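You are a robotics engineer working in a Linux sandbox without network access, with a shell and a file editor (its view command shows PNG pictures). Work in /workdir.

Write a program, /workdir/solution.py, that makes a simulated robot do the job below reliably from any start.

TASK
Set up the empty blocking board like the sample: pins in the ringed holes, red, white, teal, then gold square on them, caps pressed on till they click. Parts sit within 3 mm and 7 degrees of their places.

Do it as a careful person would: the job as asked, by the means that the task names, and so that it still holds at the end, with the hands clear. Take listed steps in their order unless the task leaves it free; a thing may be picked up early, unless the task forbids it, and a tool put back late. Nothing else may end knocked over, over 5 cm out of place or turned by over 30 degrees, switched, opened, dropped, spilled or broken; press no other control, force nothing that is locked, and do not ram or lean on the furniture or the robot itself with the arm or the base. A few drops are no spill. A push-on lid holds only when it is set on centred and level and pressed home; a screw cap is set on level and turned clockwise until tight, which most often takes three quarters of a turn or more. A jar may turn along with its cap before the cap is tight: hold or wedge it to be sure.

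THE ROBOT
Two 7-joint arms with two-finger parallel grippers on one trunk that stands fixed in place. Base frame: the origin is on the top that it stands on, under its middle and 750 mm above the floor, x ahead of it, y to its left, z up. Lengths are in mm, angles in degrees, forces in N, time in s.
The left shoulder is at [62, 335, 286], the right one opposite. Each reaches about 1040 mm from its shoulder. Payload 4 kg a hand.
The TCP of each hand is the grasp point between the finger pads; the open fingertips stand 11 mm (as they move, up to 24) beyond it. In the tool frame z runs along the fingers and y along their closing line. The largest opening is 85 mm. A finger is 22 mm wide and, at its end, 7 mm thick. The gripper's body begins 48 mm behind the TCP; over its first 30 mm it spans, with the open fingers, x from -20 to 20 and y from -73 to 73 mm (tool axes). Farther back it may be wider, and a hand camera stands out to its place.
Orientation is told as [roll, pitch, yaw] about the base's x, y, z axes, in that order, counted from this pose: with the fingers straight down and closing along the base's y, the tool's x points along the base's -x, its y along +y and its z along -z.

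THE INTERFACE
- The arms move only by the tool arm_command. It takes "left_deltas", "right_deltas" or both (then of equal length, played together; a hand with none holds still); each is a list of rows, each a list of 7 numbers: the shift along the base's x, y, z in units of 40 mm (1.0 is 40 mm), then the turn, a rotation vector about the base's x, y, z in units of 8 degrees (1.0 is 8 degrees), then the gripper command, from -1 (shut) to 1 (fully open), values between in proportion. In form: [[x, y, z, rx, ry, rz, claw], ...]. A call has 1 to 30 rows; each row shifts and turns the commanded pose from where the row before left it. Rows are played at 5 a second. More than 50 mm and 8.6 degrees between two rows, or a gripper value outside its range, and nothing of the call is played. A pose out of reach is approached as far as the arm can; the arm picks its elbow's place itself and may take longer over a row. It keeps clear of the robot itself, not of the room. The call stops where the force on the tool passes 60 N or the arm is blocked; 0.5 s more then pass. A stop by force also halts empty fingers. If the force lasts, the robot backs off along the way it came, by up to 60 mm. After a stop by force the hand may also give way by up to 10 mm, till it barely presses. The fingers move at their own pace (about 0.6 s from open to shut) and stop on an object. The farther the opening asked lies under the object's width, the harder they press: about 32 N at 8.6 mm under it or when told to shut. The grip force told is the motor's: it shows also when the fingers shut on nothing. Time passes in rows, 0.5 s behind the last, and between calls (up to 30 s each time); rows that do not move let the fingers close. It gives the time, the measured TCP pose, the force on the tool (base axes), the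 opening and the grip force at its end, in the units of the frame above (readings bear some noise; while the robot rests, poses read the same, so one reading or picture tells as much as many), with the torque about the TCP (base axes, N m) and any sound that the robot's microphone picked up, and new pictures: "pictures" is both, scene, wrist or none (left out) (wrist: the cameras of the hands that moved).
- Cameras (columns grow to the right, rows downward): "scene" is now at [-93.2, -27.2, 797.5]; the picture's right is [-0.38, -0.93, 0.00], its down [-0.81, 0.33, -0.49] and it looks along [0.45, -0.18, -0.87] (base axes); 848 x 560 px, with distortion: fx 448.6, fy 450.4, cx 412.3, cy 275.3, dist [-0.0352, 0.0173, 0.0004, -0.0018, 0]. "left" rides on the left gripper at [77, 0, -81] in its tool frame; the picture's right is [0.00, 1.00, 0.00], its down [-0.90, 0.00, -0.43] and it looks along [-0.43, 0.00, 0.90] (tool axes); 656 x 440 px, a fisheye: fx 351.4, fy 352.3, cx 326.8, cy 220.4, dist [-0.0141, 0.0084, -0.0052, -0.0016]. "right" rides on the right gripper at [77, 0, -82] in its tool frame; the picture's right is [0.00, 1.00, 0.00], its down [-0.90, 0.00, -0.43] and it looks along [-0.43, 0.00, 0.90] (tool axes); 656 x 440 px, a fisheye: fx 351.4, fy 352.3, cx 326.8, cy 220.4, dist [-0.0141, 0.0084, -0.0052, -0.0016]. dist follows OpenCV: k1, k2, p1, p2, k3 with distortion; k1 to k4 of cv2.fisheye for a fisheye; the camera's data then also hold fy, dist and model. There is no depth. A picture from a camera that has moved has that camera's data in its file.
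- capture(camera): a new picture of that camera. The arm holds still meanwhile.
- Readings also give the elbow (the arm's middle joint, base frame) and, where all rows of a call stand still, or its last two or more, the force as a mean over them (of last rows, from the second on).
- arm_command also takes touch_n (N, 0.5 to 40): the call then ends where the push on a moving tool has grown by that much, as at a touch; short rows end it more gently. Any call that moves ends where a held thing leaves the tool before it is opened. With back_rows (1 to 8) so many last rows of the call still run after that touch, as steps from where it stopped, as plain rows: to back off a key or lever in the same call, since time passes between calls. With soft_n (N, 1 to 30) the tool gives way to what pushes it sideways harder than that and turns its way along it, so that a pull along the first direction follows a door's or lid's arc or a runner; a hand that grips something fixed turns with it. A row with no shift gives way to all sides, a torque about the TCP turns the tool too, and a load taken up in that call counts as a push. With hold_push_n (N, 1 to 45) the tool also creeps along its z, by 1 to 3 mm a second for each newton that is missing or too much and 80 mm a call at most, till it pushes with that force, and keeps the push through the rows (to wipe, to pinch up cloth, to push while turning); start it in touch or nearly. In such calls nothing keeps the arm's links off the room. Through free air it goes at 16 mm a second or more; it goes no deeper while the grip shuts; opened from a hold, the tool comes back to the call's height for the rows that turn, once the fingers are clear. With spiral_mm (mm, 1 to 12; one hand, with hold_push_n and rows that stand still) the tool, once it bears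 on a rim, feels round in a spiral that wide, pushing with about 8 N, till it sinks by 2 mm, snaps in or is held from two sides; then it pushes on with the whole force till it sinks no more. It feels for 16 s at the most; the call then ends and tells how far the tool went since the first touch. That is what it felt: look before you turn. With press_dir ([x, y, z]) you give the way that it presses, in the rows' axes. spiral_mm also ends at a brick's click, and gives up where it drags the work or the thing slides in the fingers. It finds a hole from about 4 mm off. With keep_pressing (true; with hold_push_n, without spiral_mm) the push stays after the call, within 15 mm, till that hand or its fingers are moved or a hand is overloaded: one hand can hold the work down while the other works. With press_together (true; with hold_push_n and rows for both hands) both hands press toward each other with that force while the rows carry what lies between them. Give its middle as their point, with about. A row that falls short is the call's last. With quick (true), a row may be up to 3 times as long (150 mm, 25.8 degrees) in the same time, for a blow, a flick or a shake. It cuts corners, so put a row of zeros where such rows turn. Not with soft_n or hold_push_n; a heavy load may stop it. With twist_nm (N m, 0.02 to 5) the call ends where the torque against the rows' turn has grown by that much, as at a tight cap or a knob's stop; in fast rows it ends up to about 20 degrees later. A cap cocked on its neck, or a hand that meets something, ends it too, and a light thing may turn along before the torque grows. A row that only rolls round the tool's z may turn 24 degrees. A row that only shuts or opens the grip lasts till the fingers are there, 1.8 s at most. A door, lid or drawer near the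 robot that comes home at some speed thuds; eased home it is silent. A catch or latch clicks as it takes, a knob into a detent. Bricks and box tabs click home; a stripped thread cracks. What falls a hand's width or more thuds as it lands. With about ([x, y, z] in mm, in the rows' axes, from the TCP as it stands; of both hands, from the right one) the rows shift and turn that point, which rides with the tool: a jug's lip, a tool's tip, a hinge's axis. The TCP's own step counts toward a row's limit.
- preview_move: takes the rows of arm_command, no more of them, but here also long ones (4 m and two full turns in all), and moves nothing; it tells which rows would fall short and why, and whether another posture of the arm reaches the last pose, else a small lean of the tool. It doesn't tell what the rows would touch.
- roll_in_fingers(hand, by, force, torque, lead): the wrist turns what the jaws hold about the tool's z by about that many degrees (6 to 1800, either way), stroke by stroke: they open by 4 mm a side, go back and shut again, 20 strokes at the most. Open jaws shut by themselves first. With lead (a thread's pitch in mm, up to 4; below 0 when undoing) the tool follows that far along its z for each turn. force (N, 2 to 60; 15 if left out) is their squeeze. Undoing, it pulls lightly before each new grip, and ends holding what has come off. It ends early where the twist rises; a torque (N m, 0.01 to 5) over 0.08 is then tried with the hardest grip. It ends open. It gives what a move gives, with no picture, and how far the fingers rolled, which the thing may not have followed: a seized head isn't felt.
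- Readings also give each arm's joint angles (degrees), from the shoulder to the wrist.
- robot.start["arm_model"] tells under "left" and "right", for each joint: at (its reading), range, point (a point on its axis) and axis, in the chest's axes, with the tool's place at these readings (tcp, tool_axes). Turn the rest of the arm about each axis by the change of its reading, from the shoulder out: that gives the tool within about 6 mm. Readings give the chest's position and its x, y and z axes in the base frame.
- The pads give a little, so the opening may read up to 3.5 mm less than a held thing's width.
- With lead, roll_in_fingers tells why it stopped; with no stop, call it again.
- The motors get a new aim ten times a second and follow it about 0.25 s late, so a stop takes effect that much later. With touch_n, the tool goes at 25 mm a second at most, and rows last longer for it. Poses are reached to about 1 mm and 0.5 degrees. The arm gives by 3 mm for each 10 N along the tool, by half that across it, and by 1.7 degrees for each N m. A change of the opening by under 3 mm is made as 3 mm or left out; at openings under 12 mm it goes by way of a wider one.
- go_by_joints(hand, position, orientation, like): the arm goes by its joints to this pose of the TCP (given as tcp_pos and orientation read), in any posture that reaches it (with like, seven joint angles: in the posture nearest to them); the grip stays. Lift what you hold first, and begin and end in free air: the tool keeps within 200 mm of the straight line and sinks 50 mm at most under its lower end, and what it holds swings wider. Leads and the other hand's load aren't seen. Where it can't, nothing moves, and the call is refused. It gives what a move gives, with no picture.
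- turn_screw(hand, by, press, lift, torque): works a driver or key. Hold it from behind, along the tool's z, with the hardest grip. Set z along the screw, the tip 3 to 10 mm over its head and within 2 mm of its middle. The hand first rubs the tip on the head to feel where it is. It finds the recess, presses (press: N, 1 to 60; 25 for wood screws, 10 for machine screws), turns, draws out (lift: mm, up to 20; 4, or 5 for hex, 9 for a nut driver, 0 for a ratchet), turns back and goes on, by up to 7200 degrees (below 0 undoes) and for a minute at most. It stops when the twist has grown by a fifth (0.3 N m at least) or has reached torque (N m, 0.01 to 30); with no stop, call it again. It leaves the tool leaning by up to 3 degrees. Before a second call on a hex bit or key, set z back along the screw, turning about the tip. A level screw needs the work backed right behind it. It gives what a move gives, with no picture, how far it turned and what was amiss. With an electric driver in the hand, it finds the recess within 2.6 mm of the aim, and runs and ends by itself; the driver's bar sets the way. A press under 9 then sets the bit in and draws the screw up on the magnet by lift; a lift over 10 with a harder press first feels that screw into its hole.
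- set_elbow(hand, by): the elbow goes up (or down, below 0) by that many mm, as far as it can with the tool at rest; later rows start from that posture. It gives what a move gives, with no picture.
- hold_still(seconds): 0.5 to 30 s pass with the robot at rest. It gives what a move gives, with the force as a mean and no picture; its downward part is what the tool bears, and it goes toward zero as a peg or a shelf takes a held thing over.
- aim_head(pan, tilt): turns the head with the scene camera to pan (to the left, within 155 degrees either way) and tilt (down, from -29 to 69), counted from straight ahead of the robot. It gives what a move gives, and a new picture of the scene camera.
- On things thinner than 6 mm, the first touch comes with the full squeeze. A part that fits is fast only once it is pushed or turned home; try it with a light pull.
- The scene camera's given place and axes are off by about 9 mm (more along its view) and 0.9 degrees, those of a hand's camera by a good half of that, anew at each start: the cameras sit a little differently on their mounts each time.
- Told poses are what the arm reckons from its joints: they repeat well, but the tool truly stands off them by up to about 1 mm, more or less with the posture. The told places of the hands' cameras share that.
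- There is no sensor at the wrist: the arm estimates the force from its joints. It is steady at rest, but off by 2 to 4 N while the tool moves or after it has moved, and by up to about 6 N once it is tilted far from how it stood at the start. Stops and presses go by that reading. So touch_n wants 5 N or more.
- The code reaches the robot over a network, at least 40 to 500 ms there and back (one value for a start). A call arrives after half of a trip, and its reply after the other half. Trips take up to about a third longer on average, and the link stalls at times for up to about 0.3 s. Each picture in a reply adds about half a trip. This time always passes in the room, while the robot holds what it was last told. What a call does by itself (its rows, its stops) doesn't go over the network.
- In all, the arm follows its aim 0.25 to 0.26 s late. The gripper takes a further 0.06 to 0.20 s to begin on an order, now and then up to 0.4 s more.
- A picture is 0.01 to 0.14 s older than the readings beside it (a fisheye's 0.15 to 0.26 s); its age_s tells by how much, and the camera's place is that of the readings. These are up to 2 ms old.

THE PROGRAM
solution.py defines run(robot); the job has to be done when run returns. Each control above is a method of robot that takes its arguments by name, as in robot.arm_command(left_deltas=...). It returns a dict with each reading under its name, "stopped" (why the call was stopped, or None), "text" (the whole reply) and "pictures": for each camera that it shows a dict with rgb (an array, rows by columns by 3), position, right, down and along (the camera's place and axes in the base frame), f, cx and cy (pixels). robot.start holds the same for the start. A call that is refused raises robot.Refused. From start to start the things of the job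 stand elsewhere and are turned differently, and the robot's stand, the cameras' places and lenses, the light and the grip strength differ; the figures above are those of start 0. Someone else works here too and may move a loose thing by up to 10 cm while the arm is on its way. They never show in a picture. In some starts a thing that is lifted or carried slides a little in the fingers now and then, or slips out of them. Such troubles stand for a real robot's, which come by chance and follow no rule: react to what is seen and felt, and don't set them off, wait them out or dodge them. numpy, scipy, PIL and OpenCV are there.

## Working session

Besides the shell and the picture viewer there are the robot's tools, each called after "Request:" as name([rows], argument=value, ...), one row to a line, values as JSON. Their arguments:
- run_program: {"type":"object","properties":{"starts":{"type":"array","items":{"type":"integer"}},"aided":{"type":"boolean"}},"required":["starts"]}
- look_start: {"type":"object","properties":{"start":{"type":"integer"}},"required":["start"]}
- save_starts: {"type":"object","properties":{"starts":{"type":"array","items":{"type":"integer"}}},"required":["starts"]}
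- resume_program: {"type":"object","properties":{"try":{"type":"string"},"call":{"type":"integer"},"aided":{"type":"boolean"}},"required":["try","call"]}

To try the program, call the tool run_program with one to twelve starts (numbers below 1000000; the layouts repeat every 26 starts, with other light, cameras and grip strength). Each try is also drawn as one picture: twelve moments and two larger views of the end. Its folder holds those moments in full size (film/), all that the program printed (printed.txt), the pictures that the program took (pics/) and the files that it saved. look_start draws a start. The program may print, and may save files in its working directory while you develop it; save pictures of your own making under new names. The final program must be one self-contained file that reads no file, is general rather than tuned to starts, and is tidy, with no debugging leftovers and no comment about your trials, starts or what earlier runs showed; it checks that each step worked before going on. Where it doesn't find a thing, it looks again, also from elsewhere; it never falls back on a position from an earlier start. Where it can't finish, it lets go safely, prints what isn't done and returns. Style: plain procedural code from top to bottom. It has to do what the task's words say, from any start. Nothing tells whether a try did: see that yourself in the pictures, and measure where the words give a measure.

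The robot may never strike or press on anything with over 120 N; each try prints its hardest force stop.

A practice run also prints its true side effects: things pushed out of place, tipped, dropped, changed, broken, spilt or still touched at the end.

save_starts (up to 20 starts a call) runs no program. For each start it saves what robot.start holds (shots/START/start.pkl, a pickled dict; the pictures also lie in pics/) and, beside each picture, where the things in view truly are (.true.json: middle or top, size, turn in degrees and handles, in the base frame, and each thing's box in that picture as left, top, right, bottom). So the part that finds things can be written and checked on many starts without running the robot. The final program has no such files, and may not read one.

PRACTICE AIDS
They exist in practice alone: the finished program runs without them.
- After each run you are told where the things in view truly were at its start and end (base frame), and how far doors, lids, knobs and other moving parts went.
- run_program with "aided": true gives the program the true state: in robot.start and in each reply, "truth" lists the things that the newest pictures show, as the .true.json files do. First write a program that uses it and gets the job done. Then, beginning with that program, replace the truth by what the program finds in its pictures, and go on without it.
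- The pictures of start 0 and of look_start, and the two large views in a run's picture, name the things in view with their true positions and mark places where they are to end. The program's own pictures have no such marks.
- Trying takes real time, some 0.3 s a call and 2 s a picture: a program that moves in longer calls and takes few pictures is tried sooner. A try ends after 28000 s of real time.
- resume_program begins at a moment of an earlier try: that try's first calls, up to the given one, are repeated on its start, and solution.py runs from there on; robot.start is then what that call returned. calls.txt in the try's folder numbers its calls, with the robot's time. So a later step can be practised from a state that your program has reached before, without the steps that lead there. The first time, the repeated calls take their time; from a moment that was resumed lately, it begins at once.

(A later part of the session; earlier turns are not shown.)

View /workdir/runs/036_start609/film.png

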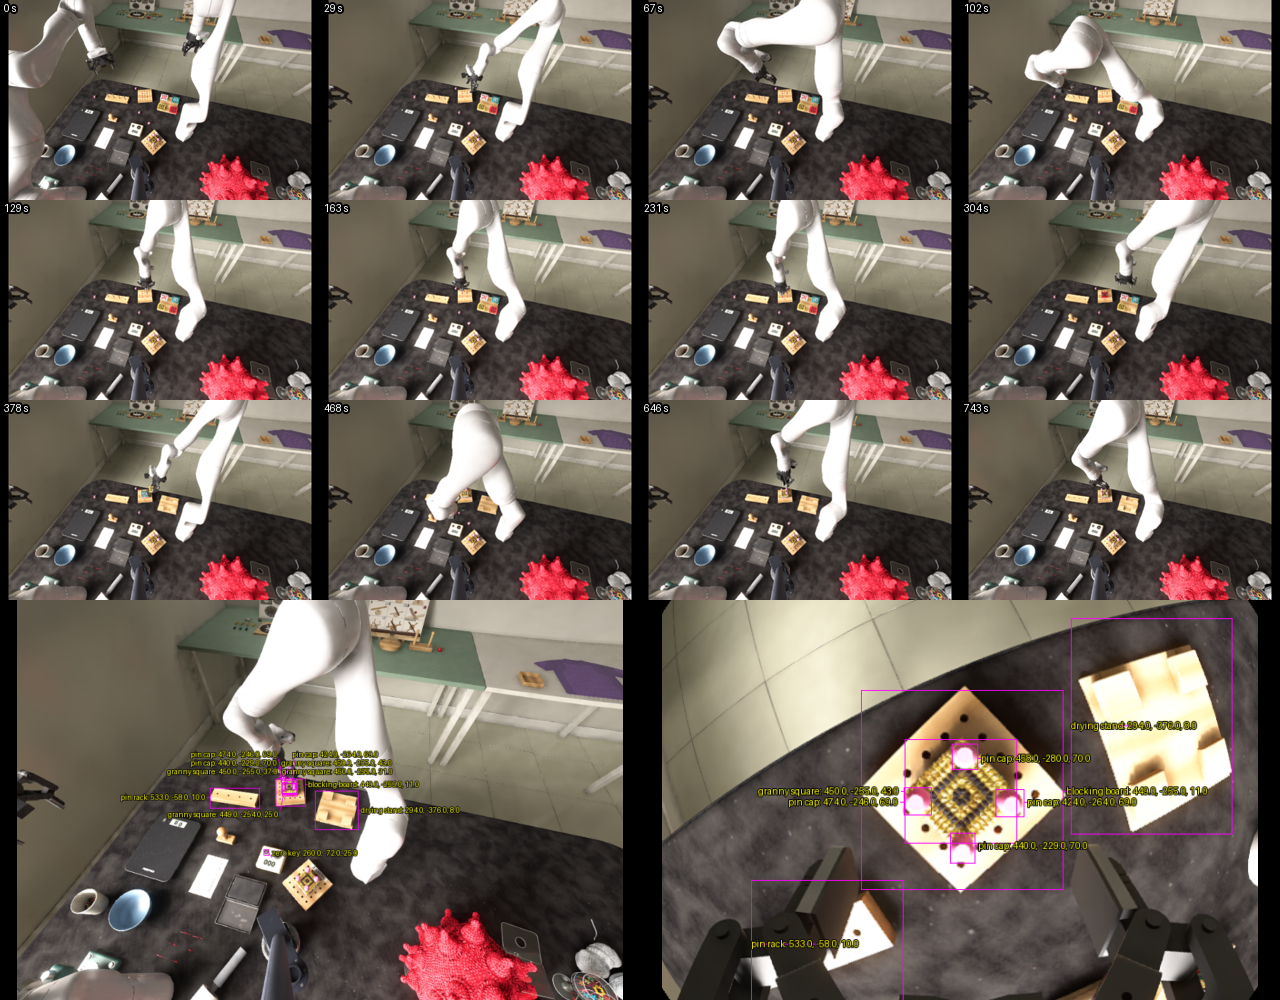

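```bash
cd /workdir && grep -E "^(left|press)" runs/036_start609/trace.txt | head -40; cmp solution.py old/final_v9.py && echo same; cat src/r_caps.py
```

```text
left -0.33279231456259595 
left -0.015941140660331143 
press 10 -0.31678075529939065 
press 20 -2.3167807552993906 snap
left -0.19446446699140552 
press 10 -0.21678075529939633 
press 20 -1.5167807552993935 snap
left -0.13158660087856333 
press 10 -0.31678075529939065 snap
same


# ------------------------------------------------------------ fitting caps

CAP_GRIP, CAP_OPEN = 10.0, 23.0


def loose_caps(cam):
    """Where a picture shows caps that are not on a pin."""
    return [spot for spot in cap_spots(cam, CAP_R)
            if 150 < apart(spot, SHOULDER) < 830 and seen_over(cam, spot, S['sample'], CAP_SEATED) > 48
            and seen_over(cam, spot, pin_tops(), CAP_SEATED).min() > 10]


def cap_candidates():
    yield from list(S['caps'])
    for cam, _ in lookouts(S['lost']):
        S['caps'] = sorted(loose_caps(cam), key=lambda spot: apart(spot, S['rack'] if S['lost'] is None else S['lost']))
        yield from list(S['caps'])


def forget_cap(spot):
    S['caps'] = [other for other in S['caps'] if apart(other, spot) > 12]


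def cap_views(guess):
    """Two close pictures of the cap near a guess, and where their lines of sight to it cross; None if none is there."""
    yaw = azimuth(guess) + 180 + np.clip(S['aim'][1][2] - azimuth(guess) - 180, -70, 70)
    cams, pixels = [], []
    for count, (swerve, pitch) in enumerate(((0, 28), (0, 0), (70, 0), (-140, 0))):
        cam = look_at(guess, yaw + swerve, pitch)
        spots, yaw = [spot for spot in loose_caps(cam) if seen_over(cam, spot, guess, guess[2]) < 25], S['aim'][1][2]
        if spots:
            cams.append(cam)
            pixels.append(project(cam, min(spots, key=lambda spot: seen_over(cam, spot, guess, guess[2]))))
            guess = on_level(cam, pixels[-1], guess[2])
        if len(cams) == 2:
            return cams, crossing(cams, pixels)
        if count and not cams:
            break
    return None


def find_cap():
    """The middle of a loose cap and the way to its closed end."""
    for guess in cap_candidates():
        forget_cap(guess)
        seen = cap_views(guess)
        if seen is None:
            continue
        cams, near = seen
        S['views'] += cams
        for floor in (0.0, RACK_TOP + within(S['board'], near, BOARD_HALF) * (BOARD_TOP - RACK_TOP), stack_height(4)):
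            if abs(near[2] - floor - CAP_R) < 9:
                near[2] = floor + CAP_R
        cap = measure_cap(cams, near, range(0, 360, 10), 8)
        if cap is not None:
            S['caps'].insert(0, cap[0])
            return cap
    raise Missed('a loose cap was not found')


def pink_at(cam, middle):
    """Whether a picture shows a cap's colour round a point."""
    patch = sample(cam['rgb'], project(cam, middle) + mesh(7, 7, 1) * cam['f'] / np.linalg.norm(middle - cam['eye']))
    r, g, b = np.moveaxis(np.nan_to_num(patch), -1, 0)
    return ((r > 1.2 * g + 8) & (b > 0.85 * g) | (np.minimum(r, b) > g + 4) & (g > 140)).mean() > 0.15


def cap_pose(middle, attitude, depth):
    return holding_at(middle, attitude, hold_point(attitude, 2 * CAP_R, CAP_OPEN, depth))


def slant_pose(middle, yaw):
    """The pose that takes a lying cap slantwise from behind its closed end, so that a quarter turn stands it up."""
    return cap_pose(middle, stance(yaw + 180, -45), 6.0)


def way_on_rack():
    """The way that a cap on the rack should point, to leave room for the slanting hand."""
    rest = np.r_[S['rack'][:2], RACK_TOP + CAP_R]
    ways = azimuth(rest) + np.array([-110, -125, -95, -140, 110, 125, 95, 140])
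    poses = [slant_pose(rest, way) for way in ways]
    return ways[np.argmin(crowding(poses) + 0.1 * np.arange(len(ways)) + [100 * (not within_reach(*p)) for p in poses])]


def grasp_cap(pose, middle, axis, laying):
    """Take a cap; laying is an attitude in which it can be laid down again."""
    travel(*raised(pose, 20))
    if not pink_at(look(), middle):
        raise Missed('the cap no longer lies there')
    close_in(pose, 'cap')
    take('cap', CAP_GRIP, middle, axis, laying)
    S['upright'] = (tool_axes(slant_attitude()) @ S['axis'])[2] > 0.99
    forget_cap(middle)
    move(pose[0] + 16 * UP, pace=8)


def take_lying(middle, axis):
    """Take a lying cap from above, so that it can be laid on the rack the right way round.

    One that lies close along something is taken by its ends."""
    rest, way, plans = np.r_[S['rack'][:2], RACK_TOP + CAP_R], way_on_rack(), []
    for flip in (0, 180):
        for pitch in (0, 10, -10, 20, -20, 30, -30):
            for roll in (0, 5, -5, 10, -10):
                pick = cap_pose(middle - axis, stance(bearing(axis) + flip, pitch, roll), 5.7)
                end = cap_pose(rest - heading(way), stance(way + flip, pitch), 5.7)
                plans.append((abs(pitch) / 12 + abs(roll) / 4, [pick, raised(pick, 95), end]))
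    failures = sum(apart(place, middle) < 25 for place, _ in S['failed'])
    for flip in (90, 270):
        for aside in (-7, 0, 7):
            pick = cap_pose(middle + aside * heading(bearing(axis) + 90), stance(bearing(axis) + flip), 5.7)
            end = cap_pose(rest + aside * heading(way + 90), stance(way + flip), 5.7)
            plans.append((5.0 - 2.0 * failures, [pick, raised(pick, 95), end]))
    pick, _, end = roomiest(plans)
    grasp_cap(pick, middle, axis, end[1])


def take_standing(middle):
    pick, = roomiest([(0.0, [cap_pose(middle, stance(yaw, 45), 5.7)]) for yaw in range(0, 360, 20)])
    grasp_cap(pick, middle, UP, stance(way_on_rack() + 180, -45))


def bare_wood(cam, middle):
    """Whether a picture shows nothing but wood round the place of a cap."""
    wood = is_wood(colours_at(cam, placed([*middle, 0], mesh(13, 13, 2), -CAP_R)))
    return wood.mean() > 0.85 and not any(pink_at(cam, spot) for spot in placed([*middle, 0], 9 * circle(4)))


def put_on_rack():
    """Lay the held cap on a free part of the rack. Gives its middle and the way to its closed end."""
    for _ in range(3):
        rests = placed(S['rack'], [(0, 0), (-45, 0), (45, 0)], CAP_R)
        travel(*raised(holding_at(rests[0], S['over'], S['point']), 70))
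        cam = look()
        check_held()
        for rest in rests:
            if bare_wood(cam, rest):
                end = holding_at(rest, S['over'], S['point'])
                path([raised(end, 45), raised(end, 24)], pace=25)
                feel(end[0] - 2 * UP, 5, 3.5)
                if S['at'][2] < end[0][2] + 11:
                    release(CAP_OPEN)
                    S['caps'].insert(0, rest)
                    move(S['aim'][0] + 22 * UP, pace=11)
                    return rest, S['axes'] @ S['axis']
                move(*raised(end, 45))
        find_rack()
    raise Missed('there is no place on the rack for the cap')


def take_cap():
    """Get a cap into the hand so that it is upright in the attitude for mounting; a lying one goes by way of the rack."""
    if not still_held():
        set_opening(CAP_OPEN)
        middle, axis = find_cap()
        if axis[2]:
            take_standing(middle)
        else:
            take_lying(middle, axis)
    for _ in range(3):
        if S['upright']:
            return
        middle, axis = put_on_rack()
        travel(*viewpoint(middle, stance(azimuth(middle) + 70, 15), 62.0))
        cam = look()
        S['views'].append(cam)
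        cap = measure_cap([cam], middle, bearing(axis) + np.arange(-40, 41, 10), 14)
        if cap is None or cap[1][2]:
            raise Missed('the cap does not lie on the rack as it was laid')
        pose = slant_pose(cap[0], bearing(cap[1]))
        if strain(*pose) < 0.9 and crowding([pose])[0] < 2:
            grasp_cap(pose, *cap, pose[1])
        else:
            take_lying(*cap)
    if not S['upright']:
        raise Missed('the cap does not lie the right way')


def mount_cap():
    """Set a cap on the bare pin that is farthest ahead of the hand."""
    take_cap()
    attitude = slant_attitude()
    forward = -heading(attitude[2])
    cam = view_board(lambda: holding_at(np.r_[(S['board'][:3] - 74 * forward)[:2], TALLEST + 24], attitude, S['point']))
    meant = S['at'] + S['axes'] @ S['point']
    middle, _, share = match_cap([cam], meant, [UP], 9)
    print('in hand', (middle - meant) @ np.array([forward, np.cross(UP, forward)]).T, share)
    if share > 0.1:
        S['point'] = (middle - S['at']) @ S['axes']
    # If this attempt fails, the next one lays the cap down and takes it anew.
    S['upright'] = False
    if shows_hole(cam, middle):
        S['axis'] = -S['axis']
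        raise Missed('the cap is upside down')
    corner = max(S['bare'], key=lambda k: pin_tops()[k] @ forward)
    mouth = pin_tops()[corner] + CAP_HALF * UP
    move(*holding_at(mouth + 22 * UP, attitude, S['point']))
    if not thread(mouth, attitude, 5, 1.3):
        raise Missed('the cap did not go onto its pin')
    feel(S['aim'][0] - 7 * UP, 5, 1.5)
    print('left', (S['at'] + S['axes'] @ S['point'])[2] - CAP_SEATED, S['sounds'])
    release(CAP_OPEN)
    S['bare'].remove(corner)
    if 'snap' not in S['sounds']:
        S['to press'].append(corner)
    rise()


def press_cap(corner):
    """Press a cap with the shut fingertips until it clicks."""
    set_opening(0)
    top = np.r_[pin_tops()[corner][:2], CAP_SEATED + CAP_HALF + tip_reach(0)]
    travel(top + 10 * UP, stance(slant_attitude()[2]), rest=1)
    S['sounds'] = ''
    for force in (10, 20, 32):
        push(top - (4 + 0.4 * force) * UP, force, 1.2)
        print('press', force, S['at'][2] - top[2], S['sounds'])
        if 'snap' in S['sounds']:
            S['to press'].remove(corner)
            rise()
            return
        if S['at'][2] < top[2] - 6:
            S['to press'].remove(corner)
            S['bare'].append(corner)
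            raise Missed('the cap is no longer on its pin')
    raise Missed('the cap did not click')


def cap_pin():
    if not S['to press']:
        mount_cap()
    for corner in list(S['to press']):
        press_cap(corner)
```

```bash
cd /workdir && grep -n -B8 -A10 -m1 "^left" runs/036_start609/trace.txt | cut -c1-220; grep -n "sounds" src/*.py; grep -n -i "snap" runs/036_start609/trace.txt | cut -c1-200
```

```text
275-  #305 capture mount_cap/view_board/look
276-in hand [-0.18 -0.46] 0.7281075
277-  #306 cap_pin/mount_cap t 456.2 [451.0, -263.0, 110.9] [0.2, 44.8, 111.9] F [-0.1, 1.0, -1.7] w 12.8 7.5 J [61, 42, 29, 114, 34, 46, -133]   
278-  #307 cap_pin/mount_cap/thread t 457.6 [450.8, -262.6, 101.6] [0.1, 44.9, 111.8] F [0.3, 1.1, 1.1] w 12.8 7.6 J [61, 43, 29, 114, 35, 45, -134]   
279-  #308 thread/feel/push t 460.0 [451.0, -262.5, 83.9] [0.1, 44.9, 111.9] F [-0.2, 0.3, -0.9] w 13.7 9.4 J [61, 46, 29, 114, 34, 43, -135]   
280-thread [0. 0.] False -4.802534229755295 
281-  #309 mount_cap/feel/push t 461.9 [451.0, -263.0, 79.0] [0.1, 45.0, 111.9] F [0.7, 1.6, -1.0] w 13.7 9.5 J [61, 47, 29, 114, 34, 42, -136] stopped in row 5 (right hand): the force on the tool changed by as much as w
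282-  #310 mount_cap/feel/push t 462.9 [451.2, -262.8, 78.8] [0.0, 45.1, 111.8] F [0.3, 2.2, 3.1] w 13.7 10.0 J [61, 47, 29, 114, 34, 42, -136]   
283:left -0.33279231456259595 
284-  #311 mount_cap/release/grip t 464.4 [451.1, -262.9, 78.9] [0.1, 44.9, 111.8] F [0.6, 1.3, -2.2] w 23.2 0.1 J [61, 47, 29, 114, 34, 42, -136]  snap 
285-  #312 cap_pin/mount_cap/rise t 465.5 [451.3, -261.9, 114.7] [0.0, 44.8, 111.8] F [2.0, 1.9, -0.6] w 23.2 0.0 J [61, 42, 29, 114, 34, 46, -132]   
286-  #315 cap_views/look_at/travel t 468.1 [308.0, -132.0, 114.8] [0.2, 28.0, 142.9] F [-0.2, 1.0, -1.8] w 23.2 0.1 J [78, 25, 17, 129, 35, 37, -129]   
287-  #316 capture cap_views/look_at/look
288-  #319 cap_views/look_at/travel t 471.2 [350.4, -162.0, 114.6] [-0.3, 0.2, 142.9] F [-1.6, -0.4, -1.9] w 23.2 0.0 J [17, 22, -16, 123, 10, 36, -78]   
289-  #320 capture cap_views/look_at/look
290-cap [ 339.65 -153.68    7.  ] [ 339.9  -154.93    7.  ] -55.99999999999999 0.0 0.86908376
291-  #322 grasp_cap/travel/rise t 474.5 [350.3, -162.1, 170.5] [-0.3, 0.3, 142.9] F [0.1, -0.9, -0.5] w 23.2 0.0 J [15, 15, -18, 118, 7, 47, -74]   
292-  #323 grasp_cap/travel/swing t 483.6 [339.1, -154.2, 170.3] [0.2, -0.1, -56.0] F [0.0, 0.0, -0.3] w 23.2 0.1 J [30, 14, -3, 119, 1, 47, 91]   
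293-  #324 take_lying/grasp_cap/travel t 485.6 [339.5, -154.5, 45.6] [0.0, -0.1, -56.0] F [-0.5, -0.2, -0.6] w 23.2 0.0 J [31, 31, -1, 128, 2, 22, 90]   
src/m_motion.py:81:    S['sounds'] += reply.get('heard') or ''
src/m_motion.py:192:        S['sounds'] = ''
src/m_motion.py:195:        print('thread', offset, met, stop, S['sounds'])
src/m_motion.py:196:        if not met or 'snap' in S['sounds'] or stop < max([0] + [height for height, _ in stops]) - 0.7 * sink:
src/r_caps.py:203:    print('left', (S['at'] + S['axes'] @ S['point'])[2] - CAP_SEATED, S['sounds'])
src/r_caps.py:206:    if 'snap' not in S['sounds']:
src/r_caps.py:216:    S['sounds'] = ''
src/r_caps.py:219:        print('press', force, S['at'][2] - top[2], S['sounds'])
src/r_caps.py:220:        if 'snap' in S['sounds']:
src/s_run.py:67:    S.update({'robot': robot, 'fix': np.zeros(6), 'tones': None, 'claw': 1.0, 'attitude': np.zeros(3), 'sounds': '',
284:  #311 mount_cap/release/grip t 464.4 [451.1, -262.9, 78.9] [0.1, 44.9, 111.8] F [0.6, 1.3, -2.2] w 23.2 0.1 J [61, 47, 29, 114, 34, 42, -136]  snap 
331:  #360 cap_pin/press_cap/push t 546.2 [477.0, -245.4, 99.9] [-0.6, 0.1, 111.9] F [-1.2, 0.6, 20.6] w 0.0 18.4 J [16, 31, 7, 108, -5, 41, -74]  snap 
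332:press 20 -2.3167807552993906 snap
391:  #432 cap_pin/press_cap/push t 643.3 [427.8, -263.3, 100.7] [-0.6, -0.1, 111.8] F [-0.7, -0.8, 3.3] w 0.0 22.3 J [7, 26, -4, 118, 3, 36, -81] stopped in row 10 (right hand): the force on the tool
392:press 20 -1.5167807552993935 snap
444:  #489 cap_pin/press_cap/push t 739.7 [440.1, -229.0, 101.9] [-0.3, 0.2, 111.9] F [0.6, -0.2, 1.2] w 0.0 18.3 J [17, 28, 3, 114, -2, 38, -81] stopped in row 13 (right hand): the force on the tool 
445:press 10 -0.31678075529939065 snap
```

```bash
cd /workdir && for d in runs/036_start*; do echo $d $(grep -E "^  #" $d/trace.txt | grep -c snap); done; python final.py && cmp solution.py old/final_v9.py && echo same; wc solution.py
```

```text
runs/036_start1003 4
runs/036_start1024 4
runs/036_start1025 4
runs/036_start1045 4
runs/036_start1046 4
runs/036_start1053 4
runs/036_start1065 4
runs/036_start1066 4
runs/036_start1072 4
runs/036_start1073 4
runs/036_start609 4
runs/036_start612 4
1937 lines; longest 131
["print(f'Trying again: {miss}.')", "print('Done: the board is set up like the sample.')", 'print(f"Not done: {\', \'.join(step[0] for step in steps)} ({miss}).")']
unused set()
same
 1937 10931 84452 solution.py
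```

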